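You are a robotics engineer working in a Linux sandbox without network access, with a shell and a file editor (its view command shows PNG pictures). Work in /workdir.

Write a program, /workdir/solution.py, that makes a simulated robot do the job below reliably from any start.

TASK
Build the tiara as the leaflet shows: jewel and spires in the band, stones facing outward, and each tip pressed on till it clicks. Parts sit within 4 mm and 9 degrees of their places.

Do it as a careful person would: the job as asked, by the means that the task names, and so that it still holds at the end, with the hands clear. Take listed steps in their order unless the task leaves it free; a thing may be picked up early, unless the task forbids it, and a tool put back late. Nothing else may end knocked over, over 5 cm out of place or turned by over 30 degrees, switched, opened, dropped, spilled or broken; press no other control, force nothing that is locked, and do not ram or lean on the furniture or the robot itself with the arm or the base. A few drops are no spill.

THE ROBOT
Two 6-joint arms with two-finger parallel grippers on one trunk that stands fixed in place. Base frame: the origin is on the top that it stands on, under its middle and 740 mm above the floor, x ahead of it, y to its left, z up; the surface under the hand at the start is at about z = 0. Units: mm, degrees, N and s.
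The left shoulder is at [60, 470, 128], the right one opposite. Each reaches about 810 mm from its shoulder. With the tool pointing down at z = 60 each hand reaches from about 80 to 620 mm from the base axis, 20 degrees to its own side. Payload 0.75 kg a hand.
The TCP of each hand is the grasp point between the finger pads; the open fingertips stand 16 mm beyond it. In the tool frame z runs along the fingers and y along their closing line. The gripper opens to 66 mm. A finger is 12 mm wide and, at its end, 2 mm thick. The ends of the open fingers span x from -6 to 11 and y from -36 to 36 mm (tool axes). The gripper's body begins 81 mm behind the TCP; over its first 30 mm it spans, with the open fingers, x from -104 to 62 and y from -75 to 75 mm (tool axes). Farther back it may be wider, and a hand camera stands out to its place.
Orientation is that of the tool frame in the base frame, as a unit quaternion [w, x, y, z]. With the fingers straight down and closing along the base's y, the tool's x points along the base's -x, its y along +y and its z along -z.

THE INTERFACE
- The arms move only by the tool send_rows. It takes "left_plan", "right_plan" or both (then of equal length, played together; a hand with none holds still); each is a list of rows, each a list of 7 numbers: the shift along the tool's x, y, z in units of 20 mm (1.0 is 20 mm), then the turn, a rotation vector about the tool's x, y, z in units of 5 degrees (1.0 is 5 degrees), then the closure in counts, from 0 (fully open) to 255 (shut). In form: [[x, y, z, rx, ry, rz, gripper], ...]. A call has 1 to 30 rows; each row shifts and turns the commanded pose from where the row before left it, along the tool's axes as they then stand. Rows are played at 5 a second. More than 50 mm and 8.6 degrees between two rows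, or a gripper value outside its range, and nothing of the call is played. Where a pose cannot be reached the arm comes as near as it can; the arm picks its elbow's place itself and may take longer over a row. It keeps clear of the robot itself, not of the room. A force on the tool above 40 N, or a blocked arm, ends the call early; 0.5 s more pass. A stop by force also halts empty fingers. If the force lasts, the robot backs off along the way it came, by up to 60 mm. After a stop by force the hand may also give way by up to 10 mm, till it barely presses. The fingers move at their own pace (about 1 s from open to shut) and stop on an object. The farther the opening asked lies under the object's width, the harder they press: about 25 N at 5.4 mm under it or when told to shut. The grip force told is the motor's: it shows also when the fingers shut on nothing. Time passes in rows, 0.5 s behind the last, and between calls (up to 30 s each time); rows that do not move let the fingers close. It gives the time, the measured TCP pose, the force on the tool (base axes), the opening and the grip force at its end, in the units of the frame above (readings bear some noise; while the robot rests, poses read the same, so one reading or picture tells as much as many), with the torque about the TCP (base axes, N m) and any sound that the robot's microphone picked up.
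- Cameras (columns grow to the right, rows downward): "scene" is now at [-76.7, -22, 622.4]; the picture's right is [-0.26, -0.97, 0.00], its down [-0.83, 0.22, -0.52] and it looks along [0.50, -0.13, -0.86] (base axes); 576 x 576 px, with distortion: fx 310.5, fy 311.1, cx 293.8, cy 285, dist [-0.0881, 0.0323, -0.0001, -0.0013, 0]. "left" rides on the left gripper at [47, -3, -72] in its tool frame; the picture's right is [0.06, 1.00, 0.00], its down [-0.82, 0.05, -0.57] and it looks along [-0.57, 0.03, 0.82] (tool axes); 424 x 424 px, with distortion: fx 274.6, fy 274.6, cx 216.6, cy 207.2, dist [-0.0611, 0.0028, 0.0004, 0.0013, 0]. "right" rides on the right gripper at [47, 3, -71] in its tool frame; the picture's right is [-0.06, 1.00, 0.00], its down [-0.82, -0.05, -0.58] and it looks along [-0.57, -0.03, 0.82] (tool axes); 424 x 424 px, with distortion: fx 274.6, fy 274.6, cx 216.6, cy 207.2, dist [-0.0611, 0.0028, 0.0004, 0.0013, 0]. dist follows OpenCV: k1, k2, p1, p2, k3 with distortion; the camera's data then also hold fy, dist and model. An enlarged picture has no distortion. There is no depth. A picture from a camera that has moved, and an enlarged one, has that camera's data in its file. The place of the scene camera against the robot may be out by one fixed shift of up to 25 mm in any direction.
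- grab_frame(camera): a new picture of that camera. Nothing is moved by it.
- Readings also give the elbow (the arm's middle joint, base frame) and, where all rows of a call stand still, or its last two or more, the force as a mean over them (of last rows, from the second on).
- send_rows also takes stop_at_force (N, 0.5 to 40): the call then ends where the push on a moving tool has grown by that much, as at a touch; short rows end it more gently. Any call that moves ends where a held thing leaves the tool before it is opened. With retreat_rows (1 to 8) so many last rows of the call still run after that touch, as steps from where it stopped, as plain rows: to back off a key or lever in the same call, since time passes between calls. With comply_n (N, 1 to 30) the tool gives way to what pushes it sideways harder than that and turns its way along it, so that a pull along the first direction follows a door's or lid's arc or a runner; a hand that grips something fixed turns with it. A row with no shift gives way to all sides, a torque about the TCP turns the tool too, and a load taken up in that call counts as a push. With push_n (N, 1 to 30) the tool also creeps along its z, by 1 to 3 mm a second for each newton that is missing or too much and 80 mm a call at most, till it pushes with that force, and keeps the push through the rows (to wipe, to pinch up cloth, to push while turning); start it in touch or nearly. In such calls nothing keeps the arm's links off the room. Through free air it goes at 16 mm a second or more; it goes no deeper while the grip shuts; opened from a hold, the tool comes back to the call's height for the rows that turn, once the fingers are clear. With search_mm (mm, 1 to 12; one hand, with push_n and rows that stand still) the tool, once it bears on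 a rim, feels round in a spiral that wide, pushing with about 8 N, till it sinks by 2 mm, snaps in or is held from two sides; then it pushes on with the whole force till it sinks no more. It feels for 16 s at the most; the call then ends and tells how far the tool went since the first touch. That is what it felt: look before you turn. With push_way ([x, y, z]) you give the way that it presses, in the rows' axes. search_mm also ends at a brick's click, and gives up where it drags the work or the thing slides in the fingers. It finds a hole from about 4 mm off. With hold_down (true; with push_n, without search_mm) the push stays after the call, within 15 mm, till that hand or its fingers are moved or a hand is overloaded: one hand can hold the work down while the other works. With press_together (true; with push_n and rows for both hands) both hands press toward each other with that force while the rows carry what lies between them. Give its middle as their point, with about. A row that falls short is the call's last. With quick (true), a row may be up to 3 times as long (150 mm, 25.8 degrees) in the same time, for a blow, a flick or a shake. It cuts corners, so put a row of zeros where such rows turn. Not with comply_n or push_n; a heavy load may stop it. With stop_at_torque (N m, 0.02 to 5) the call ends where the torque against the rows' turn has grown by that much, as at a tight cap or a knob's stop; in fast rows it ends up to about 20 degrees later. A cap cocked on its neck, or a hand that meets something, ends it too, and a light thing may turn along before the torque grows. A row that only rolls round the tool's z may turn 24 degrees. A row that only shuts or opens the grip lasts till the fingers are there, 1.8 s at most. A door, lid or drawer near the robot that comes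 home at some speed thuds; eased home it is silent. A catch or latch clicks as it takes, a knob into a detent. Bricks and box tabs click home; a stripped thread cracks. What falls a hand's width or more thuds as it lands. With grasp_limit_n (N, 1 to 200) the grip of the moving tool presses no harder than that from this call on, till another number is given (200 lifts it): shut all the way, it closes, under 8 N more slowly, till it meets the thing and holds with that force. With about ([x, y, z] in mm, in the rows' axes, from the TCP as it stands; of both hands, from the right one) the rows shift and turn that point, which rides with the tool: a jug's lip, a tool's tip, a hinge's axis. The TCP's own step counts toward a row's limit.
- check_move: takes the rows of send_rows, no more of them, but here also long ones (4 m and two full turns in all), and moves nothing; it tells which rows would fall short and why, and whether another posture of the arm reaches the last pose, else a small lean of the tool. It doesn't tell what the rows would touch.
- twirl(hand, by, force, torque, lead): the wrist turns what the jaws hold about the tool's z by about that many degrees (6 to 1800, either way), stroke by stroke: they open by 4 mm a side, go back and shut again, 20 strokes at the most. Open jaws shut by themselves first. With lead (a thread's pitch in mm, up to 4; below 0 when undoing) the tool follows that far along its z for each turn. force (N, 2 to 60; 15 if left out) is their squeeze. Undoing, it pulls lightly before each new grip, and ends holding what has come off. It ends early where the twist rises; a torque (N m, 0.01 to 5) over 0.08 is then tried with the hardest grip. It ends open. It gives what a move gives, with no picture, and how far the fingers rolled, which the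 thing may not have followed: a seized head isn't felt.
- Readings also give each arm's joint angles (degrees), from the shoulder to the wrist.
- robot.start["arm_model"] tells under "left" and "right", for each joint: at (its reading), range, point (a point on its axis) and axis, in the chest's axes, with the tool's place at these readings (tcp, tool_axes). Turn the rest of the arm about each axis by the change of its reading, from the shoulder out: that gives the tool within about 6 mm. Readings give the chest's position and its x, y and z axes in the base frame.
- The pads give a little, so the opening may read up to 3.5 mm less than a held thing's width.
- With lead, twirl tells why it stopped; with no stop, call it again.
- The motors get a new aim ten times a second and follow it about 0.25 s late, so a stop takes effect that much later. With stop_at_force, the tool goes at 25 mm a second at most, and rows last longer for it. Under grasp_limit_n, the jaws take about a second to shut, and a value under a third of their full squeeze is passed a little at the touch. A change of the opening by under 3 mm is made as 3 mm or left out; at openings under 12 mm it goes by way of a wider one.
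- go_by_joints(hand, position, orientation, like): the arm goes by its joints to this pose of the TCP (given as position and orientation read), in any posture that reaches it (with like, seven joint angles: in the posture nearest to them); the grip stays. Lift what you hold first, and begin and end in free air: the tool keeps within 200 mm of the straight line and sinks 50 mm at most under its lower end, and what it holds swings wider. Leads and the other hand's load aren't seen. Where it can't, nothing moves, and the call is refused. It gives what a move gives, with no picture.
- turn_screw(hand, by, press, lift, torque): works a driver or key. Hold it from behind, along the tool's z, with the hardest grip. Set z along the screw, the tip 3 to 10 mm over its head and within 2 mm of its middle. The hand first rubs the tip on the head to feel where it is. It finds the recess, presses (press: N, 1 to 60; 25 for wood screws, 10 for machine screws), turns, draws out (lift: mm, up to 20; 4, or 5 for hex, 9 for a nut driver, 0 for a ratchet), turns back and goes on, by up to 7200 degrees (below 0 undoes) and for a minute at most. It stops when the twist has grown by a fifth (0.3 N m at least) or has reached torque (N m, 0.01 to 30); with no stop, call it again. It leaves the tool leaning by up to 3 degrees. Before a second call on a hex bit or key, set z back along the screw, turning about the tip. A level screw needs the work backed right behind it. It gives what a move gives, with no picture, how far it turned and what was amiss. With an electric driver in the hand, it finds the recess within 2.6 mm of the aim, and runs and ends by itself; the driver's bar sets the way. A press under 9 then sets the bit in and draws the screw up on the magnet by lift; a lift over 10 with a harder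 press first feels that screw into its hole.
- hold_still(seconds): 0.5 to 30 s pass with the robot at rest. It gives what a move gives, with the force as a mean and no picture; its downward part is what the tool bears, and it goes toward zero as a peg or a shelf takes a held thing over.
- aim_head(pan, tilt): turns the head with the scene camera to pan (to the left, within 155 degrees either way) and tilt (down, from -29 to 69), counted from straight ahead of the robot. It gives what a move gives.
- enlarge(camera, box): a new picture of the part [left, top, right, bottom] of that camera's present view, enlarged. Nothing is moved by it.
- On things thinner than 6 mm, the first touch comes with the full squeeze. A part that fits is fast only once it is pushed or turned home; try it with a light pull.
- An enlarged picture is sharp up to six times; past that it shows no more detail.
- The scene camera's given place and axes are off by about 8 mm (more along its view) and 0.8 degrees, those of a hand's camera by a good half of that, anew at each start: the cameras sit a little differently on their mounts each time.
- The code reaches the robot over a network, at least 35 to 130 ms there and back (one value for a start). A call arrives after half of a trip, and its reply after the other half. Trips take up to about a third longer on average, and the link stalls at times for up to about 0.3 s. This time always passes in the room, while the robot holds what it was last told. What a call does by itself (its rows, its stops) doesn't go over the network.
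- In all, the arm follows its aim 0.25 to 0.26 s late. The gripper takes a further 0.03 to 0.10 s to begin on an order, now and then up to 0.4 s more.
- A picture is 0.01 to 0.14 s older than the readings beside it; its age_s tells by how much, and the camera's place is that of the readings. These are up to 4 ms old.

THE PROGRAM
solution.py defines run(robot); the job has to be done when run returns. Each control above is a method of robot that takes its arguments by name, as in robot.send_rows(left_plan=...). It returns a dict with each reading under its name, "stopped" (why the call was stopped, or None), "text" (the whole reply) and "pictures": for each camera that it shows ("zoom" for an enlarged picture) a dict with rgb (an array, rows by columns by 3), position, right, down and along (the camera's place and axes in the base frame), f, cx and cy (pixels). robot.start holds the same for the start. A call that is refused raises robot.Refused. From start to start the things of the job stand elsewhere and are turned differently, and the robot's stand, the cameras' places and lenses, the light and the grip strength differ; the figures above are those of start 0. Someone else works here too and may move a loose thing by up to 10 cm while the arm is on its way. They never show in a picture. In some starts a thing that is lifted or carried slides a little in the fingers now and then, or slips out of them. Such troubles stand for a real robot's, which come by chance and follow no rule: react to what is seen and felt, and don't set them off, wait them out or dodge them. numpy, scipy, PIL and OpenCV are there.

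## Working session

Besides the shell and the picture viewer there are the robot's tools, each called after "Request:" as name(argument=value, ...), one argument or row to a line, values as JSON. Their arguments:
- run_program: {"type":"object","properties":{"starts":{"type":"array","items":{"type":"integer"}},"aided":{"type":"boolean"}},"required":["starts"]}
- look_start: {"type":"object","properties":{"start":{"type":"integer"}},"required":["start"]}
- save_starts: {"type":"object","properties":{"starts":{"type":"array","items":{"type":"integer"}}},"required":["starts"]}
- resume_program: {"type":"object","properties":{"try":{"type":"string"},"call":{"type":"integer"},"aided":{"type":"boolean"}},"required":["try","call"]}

Start 0 reads:
time: 0.0
left_position: [341.9, 84.0, 217.2]
left_orientation: [-0.007, 0.004, 1.0, 0.01]
left_force: [0.5, -0.3, 0.2]
left_moment: [0.02, 0.0, 0.0]
left_width: 65.9
left_grip_force: 0.0
left_joint angles: [53.8, 26.3, 0.0, 54.9, 0.0, 100.2, 53.3]
left_elbow: [169.9, 319.9, 371.0]
right_position: [287.2, -206.1, 311.4]
right_orientation: [-0.007, -0.003, 1.0, -0.007]
right_force: [-0.7, 0.8, -0.2]
right_moment: [-0.04, 0.01, 0.02]
right_width: 65.9
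right_grip_force: 0.0
right_joint angles: [49.2, 0.9, 0.0, 72.8, 0.1, 107.4, 48.9]
right_elbow: [101.9, -421.1, 426.9]
chest position: [-0.0, 0.0, 128.0]
chest axes: [[1.0, -0.0002, 0.0], [0.0002, 1.0, 0.0], [0.0, 0.0, 1.0]]
head pan, tilt: [-14.8, 58.9]
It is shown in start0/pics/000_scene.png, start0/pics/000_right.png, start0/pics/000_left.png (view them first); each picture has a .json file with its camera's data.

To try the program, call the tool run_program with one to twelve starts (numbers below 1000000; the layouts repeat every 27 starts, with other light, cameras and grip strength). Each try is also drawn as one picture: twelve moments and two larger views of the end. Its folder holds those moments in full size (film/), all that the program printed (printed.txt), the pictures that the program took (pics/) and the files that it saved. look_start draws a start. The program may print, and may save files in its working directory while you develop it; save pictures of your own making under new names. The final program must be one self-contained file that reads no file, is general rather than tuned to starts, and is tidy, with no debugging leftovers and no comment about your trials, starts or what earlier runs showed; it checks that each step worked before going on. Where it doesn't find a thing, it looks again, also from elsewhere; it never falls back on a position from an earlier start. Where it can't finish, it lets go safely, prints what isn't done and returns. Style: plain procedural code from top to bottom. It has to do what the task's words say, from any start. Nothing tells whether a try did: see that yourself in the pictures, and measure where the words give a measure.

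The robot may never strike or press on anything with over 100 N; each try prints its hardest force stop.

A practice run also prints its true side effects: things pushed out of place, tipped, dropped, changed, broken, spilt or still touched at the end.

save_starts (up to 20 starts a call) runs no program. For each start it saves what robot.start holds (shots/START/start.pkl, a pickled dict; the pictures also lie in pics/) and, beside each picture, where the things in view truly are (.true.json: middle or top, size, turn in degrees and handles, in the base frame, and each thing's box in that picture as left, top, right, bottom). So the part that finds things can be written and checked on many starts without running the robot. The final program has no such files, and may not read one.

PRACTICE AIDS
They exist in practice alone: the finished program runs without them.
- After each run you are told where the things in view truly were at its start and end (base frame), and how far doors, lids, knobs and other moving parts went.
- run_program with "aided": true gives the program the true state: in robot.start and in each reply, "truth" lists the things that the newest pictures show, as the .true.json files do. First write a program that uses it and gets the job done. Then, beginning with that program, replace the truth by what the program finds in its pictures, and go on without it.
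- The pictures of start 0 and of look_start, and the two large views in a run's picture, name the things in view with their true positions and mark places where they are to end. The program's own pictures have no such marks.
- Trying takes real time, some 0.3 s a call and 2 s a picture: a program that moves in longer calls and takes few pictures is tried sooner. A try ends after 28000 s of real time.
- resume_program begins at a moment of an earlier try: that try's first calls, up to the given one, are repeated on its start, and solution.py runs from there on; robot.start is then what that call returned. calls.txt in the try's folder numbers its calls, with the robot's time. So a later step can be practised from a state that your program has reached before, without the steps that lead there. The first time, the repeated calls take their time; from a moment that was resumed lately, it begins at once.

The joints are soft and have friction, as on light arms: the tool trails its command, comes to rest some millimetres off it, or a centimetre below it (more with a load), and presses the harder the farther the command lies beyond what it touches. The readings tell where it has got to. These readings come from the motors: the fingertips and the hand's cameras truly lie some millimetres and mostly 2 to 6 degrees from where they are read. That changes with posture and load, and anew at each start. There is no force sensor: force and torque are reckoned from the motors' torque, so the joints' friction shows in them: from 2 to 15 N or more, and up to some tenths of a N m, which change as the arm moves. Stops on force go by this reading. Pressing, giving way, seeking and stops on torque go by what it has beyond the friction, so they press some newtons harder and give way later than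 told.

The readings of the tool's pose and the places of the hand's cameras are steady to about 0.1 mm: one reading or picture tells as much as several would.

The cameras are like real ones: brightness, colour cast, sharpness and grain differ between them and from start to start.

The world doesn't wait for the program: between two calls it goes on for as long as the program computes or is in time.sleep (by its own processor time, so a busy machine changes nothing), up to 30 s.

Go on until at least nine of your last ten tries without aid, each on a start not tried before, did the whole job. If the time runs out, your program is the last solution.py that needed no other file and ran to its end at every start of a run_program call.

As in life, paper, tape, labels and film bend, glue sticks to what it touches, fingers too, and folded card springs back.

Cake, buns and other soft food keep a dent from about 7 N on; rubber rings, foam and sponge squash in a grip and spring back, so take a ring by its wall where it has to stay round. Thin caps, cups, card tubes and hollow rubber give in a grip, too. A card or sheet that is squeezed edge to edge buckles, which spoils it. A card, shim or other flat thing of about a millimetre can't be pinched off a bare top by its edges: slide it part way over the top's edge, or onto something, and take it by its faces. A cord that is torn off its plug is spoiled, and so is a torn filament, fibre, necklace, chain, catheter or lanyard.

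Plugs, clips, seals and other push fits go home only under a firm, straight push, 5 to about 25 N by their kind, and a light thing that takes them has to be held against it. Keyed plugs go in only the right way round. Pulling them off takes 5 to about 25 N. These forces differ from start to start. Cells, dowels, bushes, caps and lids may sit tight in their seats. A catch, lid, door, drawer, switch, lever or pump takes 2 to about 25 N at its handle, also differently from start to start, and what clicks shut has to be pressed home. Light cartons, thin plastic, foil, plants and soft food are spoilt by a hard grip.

```bash
cd /workdir; ls -laR . | head -50; cat start0/pics/*.json; nproc; free -g; python3 -V
```

```text
.:
total 16
drwxr-xr-x  4 agent agent 4096 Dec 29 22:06 .
drwxr-xr-x 22 root  root  4096 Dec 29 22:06 ..
drwxr-xr-x  2 agent agent 4096 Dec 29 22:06 pics
drwxr-xr-x  3 agent agent 4096 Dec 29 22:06 start0

./pics:
total 8
drwxr-xr-x 2 agent agent 4096 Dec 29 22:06 .
drwxr-xr-x 4 agent agent 4096 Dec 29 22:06 ..

./start0:
total 12
drwxr-xr-x 3 agent agent 4096 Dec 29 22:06 .
drwxr-xr-x 4 agent agent 4096 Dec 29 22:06 ..
drwxr-xr-x 2 agent agent 4096 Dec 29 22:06 pics

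./start0/pics:
total 1012
drwxr-xr-x 2 agent agent   4096 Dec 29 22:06 .
drwxr-xr-x 3 agent agent   4096 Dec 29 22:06 ..
-rw-r--r-- 1 agent agent    270 Jan  1  1970 000_left.json
-rw-r--r-- 1 agent agent 245627 Jan  1  1970 000_left.png
-rw-r--r-- 1 agent agent    275 Jan  1  1970 000_right.json
-rw-r--r-- 1 agent agent 287879 Jan  1  1970 000_right.png
-rw-r--r-- 1 agent agent    276 Jan  1  1970 000_scene.json
-rw-r--r-- 1 agent agent 478475 Jan  1  1970 000_scene.png
{"position": [295.2, 79.8, 289.9], "right": [-0.0497, 0.9985, 0.02], "down": [0.8251, 0.0298, 0.5642], "along": [0.5628, 0.0445, -0.8254], "f": 274.6, "cx": 216.6, "cy": 207.2, "fy": 274.6, "dist": [-0.0611, 0.0028, 0.0004, 0.0013, 0], "model": "radial", "age_s": 0.034}{"position": [241.5, -201.5, 383.5], "right": [0.056, 0.9983, -0.0143], "down": [0.8247, -0.0381, 0.5644], "along": [0.5628, -0.0434, -0.8254], "f": 274.6, "cx": 216.6, "cy": 207.2, "fy": 274.6, "dist": [-0.0611, 0.0028, 0.0004, 0.0013, 0], "model": "radial", "age_s": 0.037}{"position": [-76.7, -22.0, 622.4], "right": [-0.2564, -0.9666, 0.0], "down": [-0.8281, 0.2196, -0.5158], "along": [0.4986, -0.1322, -0.8567], "f": 310.5, "cx": 293.8, "cy": 285.0, "fy": 311.1, "dist": [-0.0881, 0.0323, -0.0001, -0.0013, 0], "model": "radial", "age_s": 0.031}2
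               total        used        free      shared  buff/cache   available
Mem:               3           0           3           0           0           3
Swap:              0           0           0
Python 3.13.15
```

View /workdir/start0/pics/000_scene.png

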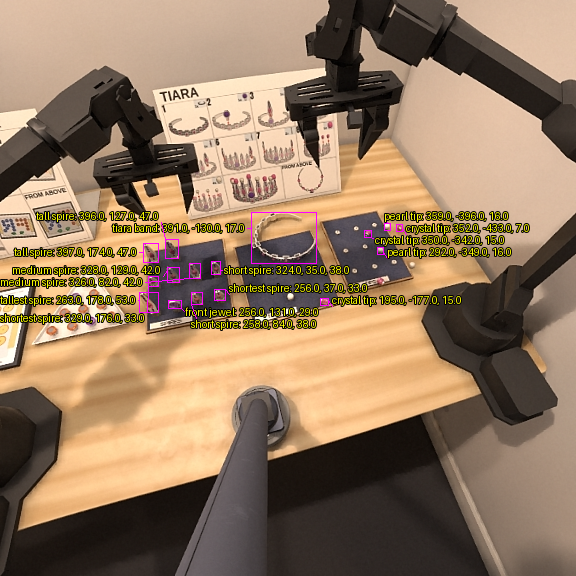

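View /workdir/start0/pics/000_right.png

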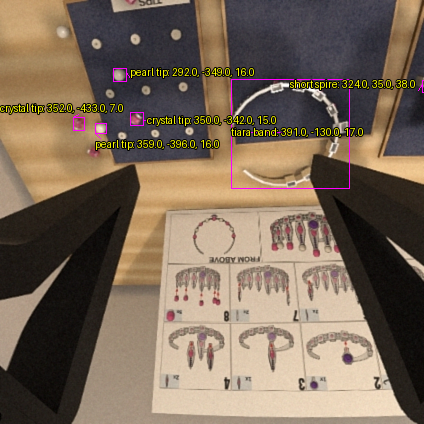

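View /workdir/start0/pics/000_left.png

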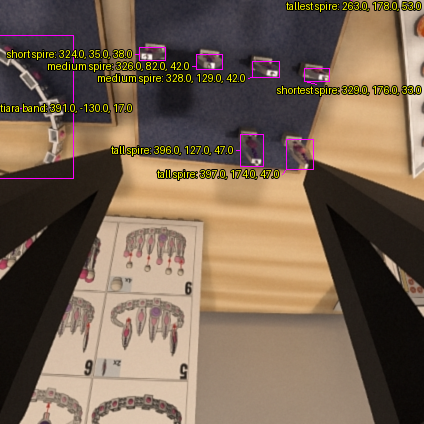

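Request:
save_starts(
  starts=[0,1,2,3,4,5,6,7,8,9,10,11,12,13,14,15,16,17,18,19],
)

```text
shots/0: start.pkl, pics/000_scene.true.json, pics/000_right.true.json, pics/000_left.true.json
shots/1: start.pkl, pics/000_scene.true.json, pics/000_right.true.json, pics/000_left.true.json
shots/2: start.pkl, pics/000_scene.true.json, pics/000_right.true.json, pics/000_left.true.json
shots/3: start.pkl, pics/000_scene.true.json, pics/000_right.true.json, pics/000_left.true.json
shots/4: start.pkl, pics/000_scene.true.json, pics/000_right.true.json, pics/000_left.true.json
shots/5: start.pkl, pics/000_scene.true.json, pics/000_right.true.json, pics/000_left.true.json
shots/6: start.pkl, pics/000_scene.true.json, pics/000_right.true.json, pics/000_left.true.json
shots/7: start.pkl, pics/000_scene.true.json, pics/000_right.true.json, pics/000_left.true.json
shots/8: start.pkl, pics/000_scene.true.json, pics/000_right.true.json, pics/000_left.true.json
shots/9: start.pkl, pics/000_scene.true.json, pics/000_right.true.json, pics/000_left.true.json
shots/10: start.pkl, pics/000_scene.true.json, pics/000_right.true.json, pics/000_left.true.json
shots/11: start.pkl, pics/000_scene.true.json, pics/000_right.true.json, pics/000_left.true.json
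shots/12: start.pkl, pics/000_scene.true.json, pics/000_right.true.json, pics/000_left.true.json
shots/13: start.pkl, pics/000_scene.true.json, pics/000_right.true.json, pics/000_left.true.json
shots/14: start.pkl, pics/000_scene.true.json, pics/000_right.true.json, pics/000_left.true.json
shots/15: start.pkl, pics/000_scene.true.json, pics/000_right.true.json, pics/000_left.true.json
shots/16: start.pkl, pics/000_scene.true.json, pics/000_right.true.json, pics/000_left.true.json
shots/17: start.pkl, pics/000_scene.true.json, pics/000_right.true.json, pics/000_left.true.json
shots/18: start.pkl, pics/000_scene.true.json, pics/000_right.true.json, pics/000_left.true.json
shots/19: start.pkl, pics/000_scene.true.json, pics/000_right.true.json, pics/000_left.true.json
```

Request:
look_start(
  start=1,
)

```text
time: 0.0
left_position: [349.1, 45.8, 217.0]
left_orientation: [-0.007, 0.004, 1.0, 0.009]
left_force: [-1.2, 1.4, -0.2]
left_moment: [-0.03, -0.02, 0.0]
left_width: 65.9
left_grip_force: 0.1
left_joint angles: [55.7, 37.9, 0.0, 35.0, 0.1, 108.5, 55.2]
left_elbow: [190.2, 279.0, 327.9]
right_position: [420.3, -404.2, 259.9]
right_orientation: [-0.011, 0.0, 1.0, -0.003]
right_force: [0.3, 0.2, 0.0]
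right_moment: [0.02, -0.08, 0.0]
right_width: 65.9
right_grip_force: 0.0
right_joint angles: [10.4, 2.5, 0.0, 80.9, -0.1, 97.8, 10.3]
right_elbow: [130.7, -456.8, 425.1]
chest position: [0.1, 0.2, 128.0]
chest axes: [[1.0, -0.0002, 0.0], [0.0002, 1.0, 0.0], [0.0, 0.0, 1.0]]
head pan, tilt: [-6.8, 53.1]
pictures: runs/002_start1/pics/000_scene.png, runs/002_start1/pics/000_right.png, runs/002_start1/pics/000_left.png
```

Request:
save_starts(
  starts=[20,21,22,23,24,25,26],
)

```text
shots/20: start.pkl, pics/000_scene.true.json, pics/000_right.true.json, pics/000_left.true.json
shots/21: start.pkl, pics/000_scene.true.json, pics/000_right.true.json, pics/000_left.true.json
shots/22: start.pkl, pics/000_scene.true.json, pics/000_right.true.json, pics/000_left.true.json
shots/23: start.pkl, pics/000_scene.true.json, pics/000_right.true.json, pics/000_left.true.json
shots/24: start.pkl, pics/000_scene.true.json, pics/000_right.true.json, pics/000_left.true.json
shots/25: start.pkl, pics/000_scene.true.json, pics/000_right.true.json, pics/000_left.true.json
shots/26: start.pkl, pics/000_scene.true.json, pics/000_right.true.json, pics/000_left.true.json
```

```bash
cd /workdir; ls shots/0 shots/0/pics; python3 -c "
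import json,pickle
for t in json.load(open('shots/0/pics/000_scene.true.json')): print(t)
s=pickle.load(open('shots/0/start.pkl','rb'))
for k,v in s.items():
    if k!='pictures': print(k, repr(v))
for k,v in s['pictures'].items(): print(k,{a:(b if a!='rgb' else b.shape) for a,b in v.items()})
"; pip list 2>/dev/null
```

```text
shots/0:
pics
start.pkl

shots/0/pics:
000_left.json
000_left.png
000_left.true.json
000_right.json
000_right.png
000_right.true.json
000_scene.json
000_scene.png
000_scene.true.json
time_s
things
stopped None
text 'time: 0.0\nleft_position: [341.9, 84.0, 217.2]\nleft_orientation: [-0.007, 0.004, 1.0, 0.01]\nleft_force: [0.5, -0.3, 0.2]\nleft_moment: [0.02, 0.0, 0.0]\nleft_width: 65.9\nleft_grip_force: 0.0\nleft_joint angles: [53.8, 26.3, 0.0, 54.9, 0.0, 100.2, 53.3]\nleft_elbow: [169.9, 319.9, 371.0]\nright_position: [287.2, -206.1, 311.4]\nright_orientation: [-0.007, -0.003, 1.0, -0.007]\nright_force: [-0.7, 0.8, -0.2]\nright_moment: [-0.04, 0.01, 0.02]\nright_width: 65.9\nright_grip_force: 0.0\nright_joint angles: [49.2, 0.9, 0.0, 72.8, 0.1, 107.4, 48.9]\nright_elbow: [101.9, -421.1, 426.9]\nchest position: [-0.0, 0.0, 128.0]\nchest axes: [[1.0, -0.0002, 0.0], [0.0002, 1.0, 0.0], [0.0, 0.0, 1.0]]\nhead pan, tilt: [-14.8, 58.9]'
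time 0.0
left_position [341.9, 84.0, 217.2]
left_orientation [-0.007, 0.004, 1.0, 0.01]
left_force [0.5, -0.3, 0.2]
left_moment [0.02, 0.0, 0.0]
left_width 65.9
left_grip_force 0.0
left_joint angles [53.8, 26.3, 0.0, 54.9, 0.0, 100.2, 53.3]
left_elbow [169.9, 319.9, 371.0]
right_position [287.2, -206.1, 311.4]
right_orientation [-0.007, -0.003, 1.0, -0.007]
right_force [-0.7, 0.8, -0.2]
right_moment [-0.04, 0.01, 0.02]
right_width 65.9
right_grip_force 0.0
right_joint angles [49.2, 0.9, 0.0, 72.8, 0.1, 107.4, 48.9]
right_elbow [101.9, -421.1, 426.9]
chest position [-0.0, 0.0, 128.0]
chest axes [[1.0, -0.0002, 0.0], [0.0002, 1.0, 0.0], [0.0, 0.0, 1.0]]
head pan, tilt [-14.8, 58.9]
arm_model {'left': {'at': [53.84, 26.28, 0.0, 54.85, 0.04, 100.24, 53.3], 'range': [[-175.0, 175.0], [-104.0, 70.0], [0.0, 0.0], [2.0, 178.0], [-175.0, 175.0], [-105.0, 126.0], [-175.0, 175.0]], 'point': [[60.0, 470.0, -48.0], [60.0, 470.0, 0.0], [60.0, 470.0, 0.0], [169.9, 319.7, 242.7], [286.5, 160.1, 273.5], [344.8, 80.3, 288.9], [343.2, 82.3, 184.2]], 'axis': [[0.0, 0.0, -1.0], [0.8074, 0.59, 0.0], [0.0, 0.0, 0.0], [0.8074, 0.59, 0.0], [-0.583, 0.7977, -0.1542], [0.8074, 0.59, -0.0006], [0.0146, -0.0189, 0.9997]], 'slides': [False, False, False, False, False, False, False], 'tcp': [341.9, 84.1, 89.2], 'tool_axes': [[-0.9999, 0.0086, 0.014], [0.0088, 0.9998, 0.0188], [-0.0138, 0.0189, -0.9997]]}, 'right': {'at': [49.23, 0.92, 0.0, 72.83, 0.08, 107.39, 48.9], 'range': [[-175.0, 175.0], [-104.0, 70.0], [0.0, 0.0], [2.0, 178.0], [-175.0, 175.0], [-105.0, 126.0], [-175.0, 175.0]], 'point': [[60.0, -470.0, -48.0], [60.0, -470.0, 0.0], [60.0, -470.0, 0.0], [102.0, -421.2, 299.0], [227.4, -275.8, 355.0], [290.1, -203.1, 383.0], [288.6, -204.6, 278.2]], 'axis': [[0.0, 0.0, 1.0], [-0.7574, 0.653, 0.0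], [0.0, 0.0, 0.0], [-0.7574, 0.653, 0.0], [0.6269, 0.7271, 0.2797], [-0.7576, 0.6527, 0.0014], [-0.0141, -0.0142, -0.9998]], 'slides': [False, False, False, False, False, False, False], 'tcp': [287.4, -205.9, 183.3], 'tool_axes': [[-0.9999, -0.0053, 0.0133], [-0.0055, 0.9999, -0.0141], [-0.0133, -0.0142, -0.9998]]}}
scene {'position': array([-76.7, -22. , 622.4]), 'right': array([-0.2564, -0.9666,  0.    ]), 'down': array([-0.8281,  0.2196, -0.5158]), 'along': array([ 0.4986, -0.1322, -0.8567]), 'f': 310.5, 'cx': 293.8, 'cy': 285.0, 'fy': 311.1, 'dist': array([-0.0881,  0.0323, -0.0001, -0.0013,  0.    ]), 'model': 'radial', 'age_s': 0.031, 'rgb': (576, 576, 3)}
right {'position': array([ 241.5, -201.5,  383.5]), 'right': array([ 0.056 ,  0.9983, -0.0143]), 'down': array([ 0.8247, -0.0381,  0.5644]), 'along': array([ 0.5628, -0.0434, -0.8254]), 'f': 274.6, 'cx': 216.6, 'cy': 207.2, 'fy': 274.6, 'dist': array([-0.0611,  0.0028,  0.0004,  0.0013,  0.    ]), 'model': 'radial', 'age_s': 0.037, 'rgb': (424, 424, 3)}
left {'position': array([295.2,  79.8, 289.9]), 'right': array([-0.0497,  0.9985,  0.02  ]), 'down': array([0.8251, 0.0298, 0.5642]), 'along': array([ 0.5628,  0.0445, -0.8254]), 'f': 274.6, 'cx': 216.6, 'cy': 207.2, 'fy': 274.6, 'dist': array([-0.0611,  0.0028,  0.0004,  0.0013,  0.    ]), 'model': 'radial', 'age_s': 0.034, 'rgb': (424, 424, 3)}
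```

View /workdir/runs/002_start1/pics/000_scene.png

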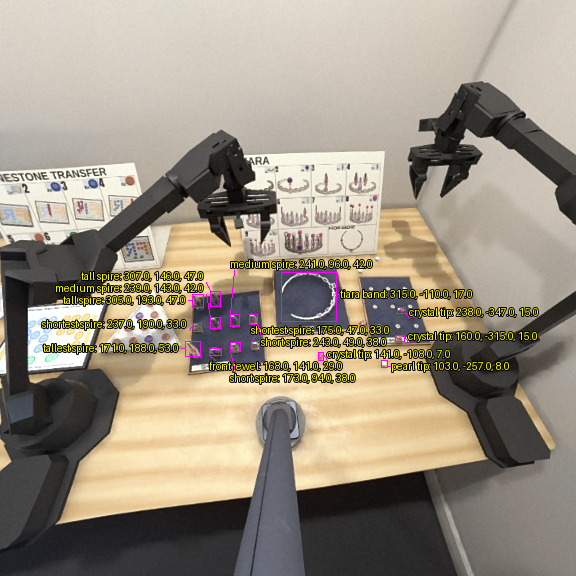

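```bash
cd /workdir; python3 -c "
import json,pickle
for s in (0,1):
  print('---',s)
  for t in json.load(open(f'shots/{s}/pics/000_scene.true.json'))['things']: print(t)
"; pip list 2>/dev/null
```

```text
--- 0
{'name': 'tiara band', 'centre': [391.0, -130.0, 17.0], 'size': [154.0, 150.0, 17.0], 'yaw': -169.0, 'tilt': 0, 'foot_top_z': [8.0, 25.0], 'box': [251, 212, 316, 263]}
{'name': 'front jewel', 'centre': [256.0, 131.0, 29.0], 'size': [25.0, 9.0, 38.0], 'yaw': -92.0, 'tilt': 2, 'foot_top_z': [10.0, 49.0], 'box': [168, 300, 181, 308]}
{'name': 'shortest spire', 'centre': [256.0, 37.0, 33.0], 'size': [21.0, 4.0, 46.0], 'yaw': -92.0, 'tilt': 0, 'foot_top_z': [10.0, 57.0], 'box': [214, 289, 225, 300]}
{'name': 'short spire', 'centre': [324.0, 35.0, 38.0], 'size': [21.0, 4.0, 56.0], 'yaw': -92.0, 'tilt': 0, 'foot_top_z': [10.0, 66.0], 'box': [211, 261, 220, 274]}
{'name': 'medium spire', 'centre': [328.0, 129.0, 42.0], 'size': [21.0, 4.0, 64.0], 'yaw': -92.0, 'tilt': 0, 'foot_top_z': [10.0, 75.0], 'box': [167, 267, 179, 282]}
{'name': 'tall spire', 'centre': [396.0, 127.0, 47.0], 'size': [21.0, 4.0, 75.0], 'yaw': -92.0, 'tilt': 0, 'foot_top_z': [10.0, 85.0], 'box': [165, 239, 178, 258]}
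{'name': 'tallest spire', 'centre': [263.0, 178.0, 53.0], 'size': [21.0, 4.0, 87.0], 'yaw': -92.0, 'tilt': 2, 'foot_top_z': [10.0, 97.0], 'box': [139, 292, 158, 312]}
{'name': 'tall spire', 'centre': [397.0, 174.0, 47.0], 'size': [21.0, 4.0, 75.0], 'yaw': -92.0, 'tilt': 0, 'foot_top_z': [10.0, 85.0], 'box': [143, 243, 158, 262]}
{'name': 'medium spire', 'centre': [326.0, 82.0, 42.0], 'size': [21.0, 4.0, 64.0], 'yaw': -92.0, 'tilt': 0, 'foot_top_z': [10.0, 75.0], 'box': [189, 263, 200, 278]}
{'name': 'short spire', 'centre': [258.0, 84.0, 38.0], 'size': [21.0, 4.0, 56.0], 'yaw': -92.0, 'tilt': 0, 'foot_top_z': [10.0, 66.0], 'box': [191, 292, 202, 304]}
{'name': 'shortest spire', 'centre': [329.0, 176.0, 33.0], 'size': [21.0, 4.0, 46.0], 'yaw': -92.0, 'tilt': 0, 'foot_top_z': [10.0, 57.0], 'box': [148, 276, 158, 286]}
{'name': 'crystal tip', 'centre': [352.0, -433.0, 7.0], 'size': [14.0, 14.0, 17.0], 'yaw': 142.0, 'tilt': 90, 'foot_top_z': [0.0, 14.0], 'box': [396, 224, 402, 231]}
{'name': 'pearl tip', 'centre': [292.0, -349.0, 16.0], 'size': [14.0, 14.0, 15.0], 'yaw': -56.0, 'tilt': 0, 'foot_top_z': [8.0, 23.0], 'box': [377, 247, 383, 254]}
{'name': 'crystal tip', 'centre': [350.0, -342.0, 15.0], 'size': [14.0, 14.0, 17.0], 'yaw': -50.0, 'tilt': 90, 'foot_top_z': [8.0, 22.0], 'box': [364, 230, 371, 237]}
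{'name': 'pearl tip', 'centre': [359.0, -396.0, 16.0], 'size': [14.0, 14.0, 15.0], 'yaw': -62.0, 'tilt': 0, 'foot_top_z': [8.0, 23.0], 'box': [384, 223, 390, 230]}
{'name': 'crystal tip', 'centre': [195.0, -177.0, 15.0], 'size': [14.0, 14.0, 17.0], 'yaw': -123.0, 'tilt': 90, 'foot_top_z': [8.0, 22.0], 'box': [320, 298, 328, 305]}
--- 1
{'name': 'tiara band', 'centre': [315.0, -110.0, 17.0], 'size': [154.0, 150.0, 17.0], 'yaw': 15.0, 'tilt': 0, 'foot_top_z': [8.0, 25.0], 'box': [281, 272, 336, 321]}
{'name': 'front jewel', 'centre': [168.0, 141.0, 29.0], 'size': [25.0, 9.0, 38.0], 'yaw': -88.0, 'tilt': 2, 'foot_top_z': [10.0, 49.0], 'box': [209, 348, 221, 355]}
{'name': 'shortest spire', 'centre': [175.0, 47.0, 33.0], 'size': [21.0, 4.0, 46.0], 'yaw': -88.0, 'tilt': 0, 'foot_top_z': [10.0, 57.0], 'box': [251, 341, 259, 349]}
{'name': 'short spire', 'centre': [243.0, 49.0, 38.0], 'size': [21.0, 4.0, 56.0], 'yaw': -88.0, 'tilt': 0, 'foot_top_z': [10.0, 66.0], 'box': [249, 314, 257, 324]}
{'name': 'medium spire', 'centre': [239.0, 143.0, 42.0], 'size': [21.0, 4.0, 64.0], 'yaw': -88.0, 'tilt': 0, 'foot_top_z': [10.0, 75.0], 'box': [210, 317, 220, 328]}
{'name': 'tall spire', 'centre': [307.0, 146.0, 47.0], 'size': [21.0, 4.0, 75.0], 'yaw': -88.0, 'tilt': 0, 'foot_top_z': [10.0, 85.0], 'box': [210, 291, 220, 306]}
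{'name': 'tallest spire', 'centre': [171.0, 188.0, 53.0], 'size': [21.0, 4.0, 87.0], 'yaw': -88.0, 'tilt': 2, 'foot_top_z': [10.0, 97.0], 'box': [185, 341, 200, 356]}
{'name': 'tall spire', 'centre': [305.0, 193.0, 47.0], 'size': [21.0, 4.0, 75.0], 'yaw': -88.0, 'tilt': 0, 'foot_top_z': [10.0, 85.0], 'box': [192, 294, 203, 307]}
{'name': 'medium spire', 'centre': [241.0, 96.0, 42.0], 'size': [21.0, 4.0, 64.0], 'yaw': -88.0, 'tilt': 0, 'foot_top_z': [10.0, 75.0], 'box': [230, 314, 239, 326]}
{'name': 'short spire', 'centre': [173.0, 94.0, 38.0], 'size': [21.0, 4.0, 56.0], 'yaw': -88.0, 'tilt': 0, 'foot_top_z': [10.0, 66.0], 'box': [230, 342, 240, 351]}
{'name': 'shortest spire', 'centre': [237.0, 190.0, 33.0], 'size': [21.0, 4.0, 46.0], 'yaw': -88.0, 'tilt': 0, 'foot_top_z': [10.0, 57.0], 'box': [193, 323, 201, 331]}
{'name': 'crystal tip', 'centre': [160.0, -315.0, 15.0], 'size': [14.0, 14.0, 17.0], 'yaw': 66.0, 'tilt': 90, 'foot_top_z': [8.0, 22.0], 'box': [395, 335, 404, 341]}
{'name': 'pearl tip', 'centre': [103.0, -257.0, 8.0], 'size': [14.0, 14.0, 15.0], 'yaw': 28.0, 'tilt': 0, 'foot_top_z': [0.0, 15.0], 'box': [381, 360, 387, 367]}
{'name': 'crystal tip', 'centre': [238.0, -347.0, 15.0], 'size': [14.0, 14.0, 17.0], 'yaw': -122.0, 'tilt': 90, 'foot_top_z': [8.0, 22.0], 'box': [397, 307, 405, 313]}
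{'name': 'pearl tip', 'centre': [431.0, -340.0, 8.0], 'size': [14.0, 14.0, 15.0], 'yaw': -65.0, 'tilt': 0, 'foot_top_z': [0.0, 15.0]}
{'name': 'crystal tip', 'centre': [141.0, -108.0, 7.0], 'size': [14.0, 14.0, 17.0], 'yaw': 170.0, 'tilt': 90, 'foot_top_z': [0.0, 14.0], 'box': [318, 352, 323, 360]}
```

```bash
cd /workdir; python3 -c "
import json,pickle
for s in range(27):
  print('---',s)
  th={}
  for c in ('scene','left','right'):
    for t in json.load(open(f'shots/{s}/pics/000_{c}.true.json'))['things']: th[(t['name'],tuple(t['centre']))]=t
  for t in th.values():
    if 'spire' in t['name'] and 'tallest' not in t['name']: continue
    print('  ',t['name'],t['centre'],t['yaw'],t['tilt'],t['size'] if 'tip' not in t['name'] else '', {k:v for k,v in t.items() if k not in ('name','centre','yaw','tilt','size','box','foot_top_z')} or '')
  print('  n spires',sum('spire' in k[0] for k in th))
"; python3 -m pip list 2>/dev/null; python3 -c "import cv2,scipy,numpy;print(cv2.__version__,scipy.__version__,numpy.__version__)"; which gcc g++ cc clang
```

```text
--- 0
   tiara band [391.0, -130.0, 17.0] -169.0 0 [154.0, 150.0, 17.0] 
   front jewel [256.0, 131.0, 29.0] -92.0 2 [25.0, 9.0, 38.0] 
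   tallest spire [263.0, 178.0, 53.0] -92.0 2 [21.0, 4.0, 87.0] 
   crystal tip [352.0, -433.0, 7.0] 142.0 90  
   pearl tip [292.0, -349.0, 16.0] -56.0 0  
   crystal tip [350.0, -342.0, 15.0] -50.0 90  
   pearl tip [359.0, -396.0, 16.0] -62.0 0  
   crystal tip [195.0, -177.0, 15.0] -123.0 90  
  n spires 9
--- 1
   tiara band [315.0, -110.0, 17.0] 15.0 0 [154.0, 150.0, 17.0] 
   front jewel [168.0, 141.0, 29.0] -88.0 2 [25.0, 9.0, 38.0] 
   tallest spire [171.0, 188.0, 53.0] -88.0 2 [21.0, 4.0, 87.0] 
   crystal tip [160.0, -315.0, 15.0] 66.0 90  
   pearl tip [103.0, -257.0, 8.0] 28.0 0  
   crystal tip [238.0, -347.0, 15.0] -122.0 90  
   pearl tip [431.0, -340.0, 8.0] -65.0 0  
   crystal tip [141.0, -108.0, 7.0] 170.0 90  
  n spires 9
--- 2
   tiara band [179.0, -107.0, 18.0] -102.0 7 [154.0, 150.0, 17.0] 
   front jewel [167.0, 140.0, 29.0] -95.0 2 [25.0, 9.0, 38.0] 
   tallest spire [176.0, 187.0, 53.0] -95.0 2 [21.0, 4.0, 87.0] 
   crystal tip [232.0, -308.0, 15.0] 70.0 90  
   pearl tip [215.0, -427.0, 8.0] 85.0 0  
   crystal tip [141.0, -320.0, 7.0] -105.0 90  
   pearl tip [415.0, -356.0, 7.0] 67.0 90  
   crystal tip [263.0, -421.0, 7.0] -99.0 90  
  n spires 9
--- 3
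   tiara band [350.0, -187.0, 17.0] -174.0 0 [154.0, 150.0, 17.0] 
   front jewel [278.0, 79.0, 29.0] -86.0 2 [25.0, 9.0, 38.0] 
   tallest spire [279.0, 127.0, 53.0] -86.0 2 [21.0, 4.0, 87.0] 
   crystal tip [150.0, -213.0, 7.0] 36.0 90  
   pearl tip [237.0, -206.0, 16.0] -32.0 0  
   crystal tip [266.0, -338.0, 15.0] 103.0 90  
   pearl tip [247.0, -504.0, 8.0] -150.0 0  
   crystal tip [176.0, -322.0, 7.0] -94.0 90  
  n spires 9
--- 4
   tiara band [231.0, -140.0, 17.0] 171.0 0 [154.0, 150.0, 17.0] 
   front jewel [195.0, 145.0, 29.0] -95.0 2 [25.0, 9.0, 38.0] 
   tallest spire [204.0, 191.0, 53.0] -95.0 2 [21.0, 4.0, 87.0] 
   crystal tip [428.0, -205.0, 7.0] -36.0 90  
   pearl tip [390.0, -221.0, 8.0] -160.0 0  
   crystal tip [289.0, -416.0, 7.0] 164.0 90  
   pearl tip [431.0, -26.0, 8.0] 30.0 0  
   crystal tip [118.0, -109.0, 7.0] -126.0 90  
  n spires 9
--- 5
   tiara band [216.0, -119.0, 17.0] -70.0 0 [154.0, 150.0, 17.0] 
   front jewel [170.0, 131.0, 29.0] -91.0 2 [25.0, 9.0, 38.0] 
   tallest spire [175.0, 178.0, 53.0] -91.0 2 [21.0, 4.0, 87.0] 
   crystal tip [213.0, -422.0, 7.0] -169.0 90  
   pearl tip [220.0, -289.0, 16.0] 143.0 0  
   crystal tip [396.0, -137.0, 7.0] 17.0 90  
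   pearl tip [161.0, -376.0, 7.0] -77.0 90  
   crystal tip [410.0, -121.0, 7.0] 78.0 90  
  n spires 9
--- 6
   tiara band [315.0, -145.0, 17.0] -2.0 0 [154.0, 150.0, 17.0] 
   front jewel [222.0, 73.0, 29.0] -87.0 2 [25.0, 9.0, 38.0] 
   tallest spire [224.0, 120.0, 53.0] -87.0 2 [21.0, 4.0, 87.0] 
   crystal tip [282.0, -483.0, 7.0] 164.0 90  
   pearl tip [145.0, -360.0, 8.0] -85.0 0  
   crystal tip [182.0, -197.0, 7.0] -20.0 90  
   pearl tip [179.0, -168.0, 8.0] 10.0 0  
   crystal tip [300.0, -280.0, 9.0] -100.0 0  
  n spires 9
--- 7
   tiara band [307.0, -164.0, 17.0] -90.0 0 [154.0, 150.0, 17.0] 
   front jewel [314.0, 92.0, 29.0] -94.0 2 [25.0, 9.0, 38.0] 
   tallest spire [322.0, 139.0, 53.0] -94.0 2 [21.0, 4.0, 87.0] 
   crystal tip [232.0, -364.0, 15.0] -121.0 90  
   pearl tip [163.0, -148.0, 8.0] 129.0 0  
   crystal tip [472.0, -372.0, 7.0] 179.0 90  
   pearl tip [399.0, -445.0, 16.0] -111.0 0  
   crystal tip [204.0, -122.0, 15.0] 140.0 90  
  n spires 9
--- 8
   tiara band [175.0, -79.0, 17.0] 90.0 0 [154.0, 150.0, 17.0] 
   front jewel [220.0, 140.0, 29.0] -92.0 2 [25.0, 9.0, 38.0] 
   tallest spire [227.0, 186.0, 53.0] -92.0 2 [21.0, 4.0, 87.0] 
   crystal tip [278.0, -342.0, 15.0] -66.0 90  
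   pearl tip [393.0, -314.0, 8.0] -19.0 0  
   crystal tip [255.0, -444.0, 7.0] 41.0 90  
   pearl tip [407.0, -231.0, 8.0] -104.0 0  
   crystal tip [355.0, -393.0, 15.0] 29.0 90  
  n spires 9
--- 9
   tiara band [214.0, -146.0, 17.0] -159.0 0 [154.0, 150.0, 17.0] 
   front jewel [214.0, 88.0, 29.0] -90.0 2 [25.0, 9.0, 38.0] 
   tallest spire [219.0, 135.0, 53.0] -90.0 2 [21.0, 4.0, 87.0] 
   crystal tip [205.0, -442.0, 15.0] 118.0 90  
   pearl tip [370.0, -516.0, 8.0] -57.0 0  
   crystal tip [449.0, -462.0, 7.0] -129.0 90  
   pearl tip [353.0, -260.0, 7.0] 165.0 90  
   crystal tip [452.0, -387.0, 7.0] 127.0 90  
  n spires 9
--- 10
   tiara band [250.0, -120.0, 17.0] 166.0 0 [154.0, 150.0, 17.0] 
   front jewel [153.0, 131.0, 29.0] -92.0 2 [25.0, 9.0, 38.0] 
   tallest spire [160.0, 178.0, 53.0] -92.0 2 [21.0, 4.0, 87.0] 
   crystal tip [162.0, -352.0, 15.0] 36.0 90  
   pearl tip [137.0, -317.0, 8.0] 140.0 0  
   crystal tip [393.0, -123.0, 7.0] -75.0 90  
   pearl tip [381.0, -435.0, 8.0] 135.0 0  
   crystal tip [347.0, -379.0, 15.0] 35.0 90  
  n spires 9
--- 11
   tiara band [280.0, -235.0, 17.0] -81.0 0 [154.0, 150.0, 17.0] 
   front jewel [198.0, 31.0, 29.0] -86.0 2 [25.0, 9.0, 38.0] 
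   tallest spire [199.0, 78.0, 53.0] -86.0 2 [21.0, 4.0, 87.0] 
   crystal tip [216.0, -378.0, 15.0] -33.0 90  
   pearl tip [160.0, -356.0, 8.0] 121.0 0  
   crystal tip [322.0, -569.0, 7.0] -98.0 90  
   pearl tip [389.0, -466.0, 16.0] -15.0 0  
   crystal tip [304.0, -520.0, 7.0] -98.0 90  
  n spires 9
--- 12
   tiara band [319.0, -115.0, 17.0] -90.0 0 [154.0, 150.0, 17.0] 
   front jewel [197.0, 141.0, 29.0] -96.0 2 [25.0, 9.0, 38.0] 
   tallest spire [207.0, 187.0, 53.0] -96.0 2 [21.0, 4.0, 87.0] 
   crystal tip [241.0, -412.0, 15.0] 1.0 90  
   pearl tip [488.0, -389.0, 8.0] -88.0 0  
   crystal tip [159.0, -347.0, 7.0] -102.0 90  
   pearl tip [186.0, -228.0, 8.0] 106.0 0  
   crystal tip [170.0, -94.0, 7.0] 109.0 90  
  n spires 9
--- 13
   tiara band [396.0, -187.0, 17.0] -6.0 0 [154.0, 150.0, 17.0] 
   front jewel [279.0, 74.0, 29.0] -89.0 2 [25.0, 9.0, 38.0] 
   tallest spire [283.0, 121.0, 53.0] -89.0 2 [21.0, 4.0, 87.0] 
   crystal tip [328.0, -503.0, 9.0] -75.0 149  
   pearl tip [361.0, -490.0, 8.0] -25.0 0  
   crystal tip [219.0, -476.0, 7.0] 6.0 90  
   pearl tip [367.0, -441.0, 16.0] 128.0 0  
   crystal tip [261.0, -152.0, 15.0] 40.0 90  
  n spires 9
--- 14
   tiara band [325.0, -156.0, 17.0] -12.0 0 [154.0, 150.0, 17.0] 
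   front jewel [262.0, 74.0, 29.0] -91.0 2 [25.0, 9.0, 38.0] 
   tallest spire [267.0, 121.0, 53.0] -91.0 2 [21.0, 4.0, 87.0] 
   crystal tip [146.0, -114.0, 7.0] -52.0 90  
   pearl tip [268.0, -321.0, 16.0] -41.0 0  
   crystal tip [438.0, -312.0, 7.0] 31.0 92  
   pearl tip [408.0, -393.0, 15.0] -52.0 90  
   crystal tip [480.0, -330.0, 7.0] -112.0 90  
  n spires 9
--- 15
   tiara band [236.0, -120.0, 17.0] -174.0 0 [154.0, 150.0, 17.0] 
   front jewel [267.0, 128.0, 29.0] -91.0 2 [25.0, 9.0, 38.0] 
   tallest spire [273.0, 175.0, 53.0] -91.0 2 [21.0, 4.0, 87.0] 
   crystal tip [161.0, -330.0, 15.0] -52.0 90  
   pearl tip [250.0, -427.0, 8.0] 118.0 0  
   crystal tip [219.0, -243.0, 15.0] -80.0 90  
   pearl tip [210.0, -425.0, 8.0] -111.0 149  
   crystal tip [100.0, -125.0, 7.0] 2.0 90  
  n spires 9
--- 16
   tiara band [377.0, -125.0, 17.0] -98.0 0 [154.0, 150.0, 17.0] 
   front jewel [232.0, 136.0, 29.0] -93.0 2 [25.0, 9.0, 38.0] 
   tallest spire [239.0, 182.0, 53.0] -93.0 2 [21.0, 4.0, 87.0] 
   crystal tip [388.0, -459.0, 7.0] 3.0 90  
   pearl tip [205.0, -425.0, 8.0] -33.0 0  
   crystal tip [449.0, -250.0, 7.0] -80.0 90  
   pearl tip [265.0, -315.0, 16.0] -53.0 0  
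   crystal tip [202.0, -231.0, 7.0] 110.0 90  
  n spires 9
--- 17
   tiara band [319.0, -165.0, 17.0] -90.0 0 [154.0, 150.0, 17.0] 
   front jewel [286.0, 74.0, 29.0] -91.0 2 [25.0, 9.0, 38.0] 
   tallest spire [292.0, 121.0, 53.0] -91.0 2 [21.0, 4.0, 87.0] 
   crystal tip [427.0, -273.0, 9.0] 66.0 149  
   pearl tip [199.0, -480.0, 8.0] 107.0 0  
   crystal tip [439.0, -492.0, 7.0] -146.0 90  
   pearl tip [397.0, -444.0, 16.0] 67.0 0  
   crystal tip [474.0, -168.0, 7.0] 45.0 90  
  n spires 9
--- 18
   tiara band [410.0, -155.0, 17.0] -76.0 0 [154.0, 150.0, 17.0] 
   front jewel [241.0, 80.0, 29.0] -92.0 2 [25.0, 9.0, 38.0] 
   tallest spire [248.0, 127.0, 53.0] -92.0 2 [21.0, 4.0, 87.0] 
   crystal tip [223.0, -318.0, 15.0] -178.0 90  
   pearl tip [182.0, -186.0, 8.0] -179.0 0  
   crystal tip [219.0, -458.0, 9.0] -73.0 0  
   pearl tip [378.0, -296.0, 16.0] -14.0 0  
   crystal tip [345.0, -308.0, 15.0] -119.0 90  
  n spires 9
--- 19
   tiara band [282.0, -102.0, 17.0] -80.0 0 [154.0, 150.0, 17.0] 
   front jewel [123.0, 139.0, 29.0] -94.0 2 [25.0, 9.0, 38.0] 
   tallest spire [131.0, 186.0, 53.0] -94.0 2 [21.0, 4.0, 87.0] 
   crystal tip [130.0, -220.0, 7.0] -89.0 90  
   pearl tip [419.0, -267.0, 8.0] -71.0 0  
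   crystal tip [119.0, -133.0, 7.0] -57.0 90  
   pearl tip [147.0, -269.0, 8.0] 71.0 0  
   crystal tip [241.0, -411.0, 7.0] 80.0 90  
  n spires 9
--- 20
   tiara band [259.0, -89.0, 17.0] 180.0 0 [154.0, 150.0, 17.0] 
   front jewel [200.0, 122.0, 29.0] -89.0 2 [25.0, 9.0, 38.0] 
   tallest spire [204.0, 169.0, 53.0] -89.0 2 [21.0, 4.0, 87.0] 
   crystal tip [411.0, -186.0, 7.0] 103.0 90  
   pearl tip [402.0, -94.0, 8.0] 8.0 0  
   crystal tip [132.0, -356.0, 7.0] -143.0 90  
   pearl tip [297.0, -296.0, 16.0] 175.0 0  
   crystal tip [395.0, -412.0, 7.0] 4.0 90  
  n spires 9
--- 21
   tiara band [426.0, -160.0, 17.0] -89.0 0 [154.0, 150.0, 17.0] 
   front jewel [165.0, 87.0, 29.0] -93.0 2 [25.0, 9.0, 38.0] 
   tallest spire [172.0, 134.0, 53.0] -93.0 2 [21.0, 4.0, 87.0] 
   crystal tip [282.0, -478.0, 7.0] 48.0 90  
   pearl tip [321.0, -486.0, 7.0] -172.0 90  
   crystal tip [186.0, -236.0, 7.0] -173.0 90  
   crystal tip [177.0, -158.0, 7.0] -28.0 90  
   pearl tip [217.0, -193.0, 16.0] -170.0 0  
  n spires 9
--- 22
   tiara band [250.0, -130.0, 17.0] -18.0 0 [154.0, 150.0, 17.0] 
   front jewel [195.0, 136.0, 29.0] -91.0 2 [25.0, 9.0, 38.0] 
   tallest spire [201.0, 183.0, 53.0] -91.0 2 [21.0, 4.0, 87.0] 
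   crystal tip [258.0, -412.0, 7.0] 77.0 90  
   pearl tip [357.0, -438.0, 7.0] -171.0 90  
   crystal tip [421.0, -251.0, 7.0] -177.0 90  
   pearl tip [373.0, -439.0, 8.0] -128.0 0  
   crystal tip [294.0, -418.0, 7.0] -72.0 90  
  n spires 9
--- 23
   tiara band [348.0, -158.0, 17.0] -113.0 0 [154.0, 150.0, 17.0] 
   front jewel [230.0, 79.0, 29.0] -89.0 2 [25.0, 9.0, 38.0] 
   tallest spire [235.0, 126.0, 53.0] -89.0 2 [21.0, 4.0, 87.0] 
   crystal tip [192.0, -315.0, 7.0] 8.0 90  
   pearl tip [309.0, -469.0, 7.0] 9.0 90  
   crystal tip [345.0, -383.0, 15.0] 120.0 90  
   pearl tip [449.0, -318.0, 8.0] 17.0 0  
   crystal tip [465.0, -407.0, 7.0] -119.0 90  
  n spires 9
--- 24
   tiara band [338.0, -114.0, 17.0] -88.0 0 [154.0, 150.0, 17.0] 
   front jewel [280.0, 137.0, 29.0] -93.0 2 [25.0, 9.0, 38.0] 
   tallest spire [287.0, 183.0, 53.0] -93.0 2 [21.0, 4.0, 87.0] 
   crystal tip [442.0, -138.0, 15.0] 8.0 90  
   pearl tip [354.0, -304.0, 16.0] -135.0 0  
   crystal tip [438.0, -252.0, 7.0] -105.0 90  
   pearl tip [348.0, -416.0, 8.0] 7.0 0  
   crystal tip [407.0, -318.0, 15.0] -16.0 90  
  n spires 9
--- 25
   tiara band [319.0, -165.0, 17.0] -90.0 0 [154.0, 150.0, 17.0] 
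   front jewel [318.0, 76.0, 29.0] -92.0 2 [25.0, 9.0, 38.0] 
   tallest spire [324.0, 122.0, 53.0] -92.0 2 [21.0, 4.0, 87.0] 
   crystal tip [418.0, -400.0, 15.0] -23.0 90  
   pearl tip [289.0, -495.0, 8.0] 93.0 0  
   crystal tip [196.0, -420.0, 7.0] 91.0 90  
   pearl tip [190.0, -193.0, 8.0] -132.0 0  
   crystal tip [424.0, -468.0, 7.0] 10.0 90  
  n spires 9
--- 26
   tiara band [293.0, -111.0, 17.0] -114.0 0 [154.0, 150.0, 17.0] 
   front jewel [141.0, 140.0, 29.0] -88.0 2 [25.0, 9.0, 38.0] 
   tallest spire [144.0, 187.0, 53.0] -88.0 2 [21.0, 4.0, 87.0] 
   crystal tip [190.0, -436.0, 7.0] 160.0 90  
   pearl tip [396.0, -381.0, 8.0] -155.0 0  
   crystal tip [264.0, -430.0, 7.0] -87.0 90  
   pearl tip [367.0, -422.0, 8.0] -59.0 0  
   crystal tip [115.0, -262.0, 7.0] 162.0 90  
  n spires 9
4.12.0 1.16.1 2.3.5which: no gcc in (/usr/local/sbin:/usr/local/bin:/usr/sbin:/usr/bin:/sbin:/bin)
which: no g++ in (/usr/local/sbin:/usr/local/bin:/usr/sbin:/usr/bin:/sbin:/bin)
which: no cc in (/usr/local/sbin:/usr/local/bin:/usr/sbin:/usr/bin:/sbin:/bin)
which: no clang in (/usr/local/sbin:/usr/local/bin:/usr/sbin:/usr/bin:/sbin:/bin)
```

```bash
cd /workdir; cat > solution.py <<'EOF'
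import numpy as np
def run(robot):
    for k in robot.start: print(k)
    print([a for a in dir(robot) if not a.startswith('_')])
    for t in robot.start.get('truth',[]): print(t)
    for box in ([150,65,345,260],[150,80,250,180],[230,70,330,170],[170,140,270,240],[245,135,345,235],[235,195,335,295],[130,230,240,340],[320,205,420,305]):
        r=robot.enlarge(camera='scene',box=box)
        print(r['text'])
        print({k:(v if k!='rgb' else v.shape) for k,v in r['pictures']['zoom'].items()})
    for box in ([150,205,310,365],[230,205,390,365],[220,60,360,200],[50,20,190,160]):
        r=robot.enlarge(camera='right',box=box)
        print({k:(v if k!='rgb' else v.shape) for k,v in r['pictures']['zoom'].items()})
    for box in ([130,20,230,120],[230,80,330,180]):
        r=robot.enlarge(camera='left',box=box)
        print({k:(v if k!='rgb' else v.shape) for k,v in r['pictures']['zoom'].items()})
EOF
```

```text
(no output)
```

Request:
run_program(
  starts=[0],
  aided=true,
)

```text
start 0: the program ran to its end; ended at 1 s after 14 calls; force stops 0; side effects: none; picture: runs/004_start0/film.png
truly, at the start (base frame, mm): tiara band middle [391.0, -130.0, 17.0], turned -169.0 degrees; front jewel middle [256.0, 131.0, 29.0], turned -92.0 degrees; shortest spire middle [256.0, 37.0, 33.0], turned -92.0 degrees; short spire middle [324.0, 35.0, 38.0], turned -92.0 degrees; medium spire middle [328.0, 129.0, 42.0], turned -92.0 degrees; tall spire middle [396.0, 127.0, 47.0], turned -92.0 degrees; tallest spire middle [263.0, 178.0, 53.0], turned -92.0 degrees; tall spire middle [397.0, 174.0, 47.0], turned -92.0 degrees; medium spire middle [326.0, 82.0, 42.0], turned -92.0 degrees; short spire middle [258.0, 84.0, 38.0], turned -92.0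 degrees; shortest spire middle [329.0, 176.0, 33.0], turned -92.0 degrees; crystal tip middle [352.0, -433.0, 7.0], turned 142.0 degrees; pearl tip middle [292.0, -349.0, 16.0], turned -56.0 degrees; crystal tip middle [350.0, -342.0, 15.0], turned -50.0 degrees; pearl tip middle [359.0, -396.0, 16.0], turned -62.0 degrees; crystal tip middle [195.0, -177.0, 15.0], turned -123.0 degrees
truly, at the end (base frame, mm): tiara band middle [391.0, -130.0, 17.0], turned -169.0 degrees; front jewel middle [256.0, 131.0, 29.0], turned -92.0 degrees; shortest spire middle [256.0, 37.0, 33.0], turned -92.0 degrees; short spire middle [324.0, 35.0, 38.0], turned -92.0 degrees; medium spire middle [328.0, 129.0, 42.0], turned -92.0 degrees; tall spire middle [396.0, 127.0, 47.0], turned -92.0 degrees; tallest spire middle [263.0, 178.0, 53.0], turned -92.0 degrees; tall spire middle [397.0, 174.0, 47.0], turned -92.0 degrees; medium spire middle [326.0, 82.0, 42.0], turned -92.0 degrees; short spire middle [258.0, 84.0, 38.0], turned -92.0 degrees; shortest spire middle [329.0, 176.0, 33.0], turned -92.0 degrees; crystal tip middle [352.0, -433.0, 7.0], turned 142.0 degrees; pearl tip middle [292.0, -349.0, 16.0], turned -56.0 degrees; crystal tip middle [350.0, -342.0, 15.0], turned -50.0 degrees; pearl tip middle [359.0, -396.0, 16.0], turned -62.0 degrees; crystal tip middle [195.0, -177.0, 15.0], turned -123.0 degrees
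, 'f': 1736.9, 'cx': 280.1, 'cy': 855.9, 'age_s': 0.037, 'rgb': (576, 576, 3)}
5.70 times; it has an f, cx and cy of its own
{'position': array([-76.7, -22. , 622.4]), 'right': array([-0.2562, -0.9666,  0.    ]), 'down': array([-0.8281,  0.2194, -0.5158]), 'along': array([ 0.4986, -0.1321, -0.8567]), 'f': 1771.2, 'cx': 338.4, 'cy': 518.0, 'age_s': 0.02, 'rgb': (576, 576, 3)}
5.06 times; it has an f, cx and cy of its own
{'position': array([-76.7, -22. , 622.4]), 'right': array([-0.2562, -0.9666,  0.    ]), 'down': array([-0.8281,  0.2194, -0.5158]), 'along': array([ 0.4986, -0.1321, -0.8567]), 'f': 1571.4, 'cx': 848.5, 'cy': 287.9, 'age_s': 0.046, 'rgb': (576, 576, 3)}
5.61 times; it has an f, cx and cy of its own
{'position': array([-76.7, -22. , 622.4]), 'right': array([-0.2562, -0.9666,  0.    ]), 'down': array([-0.8281,  0.2195, -0.5158]), 'along': array([ 0.4986, -0.1321, -0.8567]), 'f': 1741.3, 'cx': -147.0, 'cy': 459.4, 'age_s': 0.029, 'rgb': (576, 576, 3)}
{'position': array([ 241.5, -201.4,  383.5]), 'right': array([ 0.0557,  0.9983, -0.0142]), 'down': array([ 0.8247, -0.038 ,  0.5644]), 'along': array([ 0.5629, -0.0432, -0.8253]), 'f': 708.5, 'cx': 176.6, 'cy': 5.8, 'age_s': 0.019, 'rgb': (424, 424, 3)}
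{'position': array([ 241.5, -201.4,  383.5]), 'right': array([ 0.0557,  0.9983, -0.0142]), 'down': array([ 0.8247, -0.038 ,  0.5644]), 'along': array([ 0.5629, -0.0432, -0.8253]), 'f': 693.6, 'cx': -34.0, 'cy': 6.2, 'age_s': 0.026, 'rgb': (424, 424, 3)}
{'position': array([ 241.5, -201.4,  383.5]), 'right': array([ 0.0557,  0.9983, -0.0142]), 'down': array([ 0.8247, -0.038 ,  0.5644]), 'along': array([ 0.5629, -0.0432, -0.8253]), 'f': 800.9, 'cx': -9.3, 'cy': 444.8, 'age_s': 0.042, 'rgb': (424, 424, 3)}
{'position': array([ 241.5, -201.4,  383.5]), 'right': array([ 0.0557,  0.9983, -0.0142]), 'down': array([ 0.8247, -0.038 ,  0.5644]), 'along': array([ 0.5629, -0.0432, -0.8254]), 'f': 769.2, 'cx': 497.3, 'cy': 556.4, 'age_s': 0.025, 'rgb': (424, 424, 3)}
{'position': array([295.1,  79.8, 289.9]), 'right': array([-0.0497,  0.9985,  0.02  ]), 'down': array([0.8256, 0.0299, 0.5634]), 'along': array([ 0.562 ,  0.0445, -0.826 ]), 'f': 1090.4, 'cx': 364.0, 'cy': 772.7, 'age_s': 0.028, 'rgb': (424, 424, 3)}
{'position': array([295.1,  79.8, 289.9]), 'right': array([-0.0497,  0.9985,  0.02  ]), 'down': array([0.8256, 0.0299, 0.5634]), 'along': array([ 0.562 ,  0.0445, -0.826 ]), 'f': 1128.8, 'cx': -54.1, 'cy': 535.7, 'age_s': 0.045, 'rgb': (424, 424, 3)}
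```

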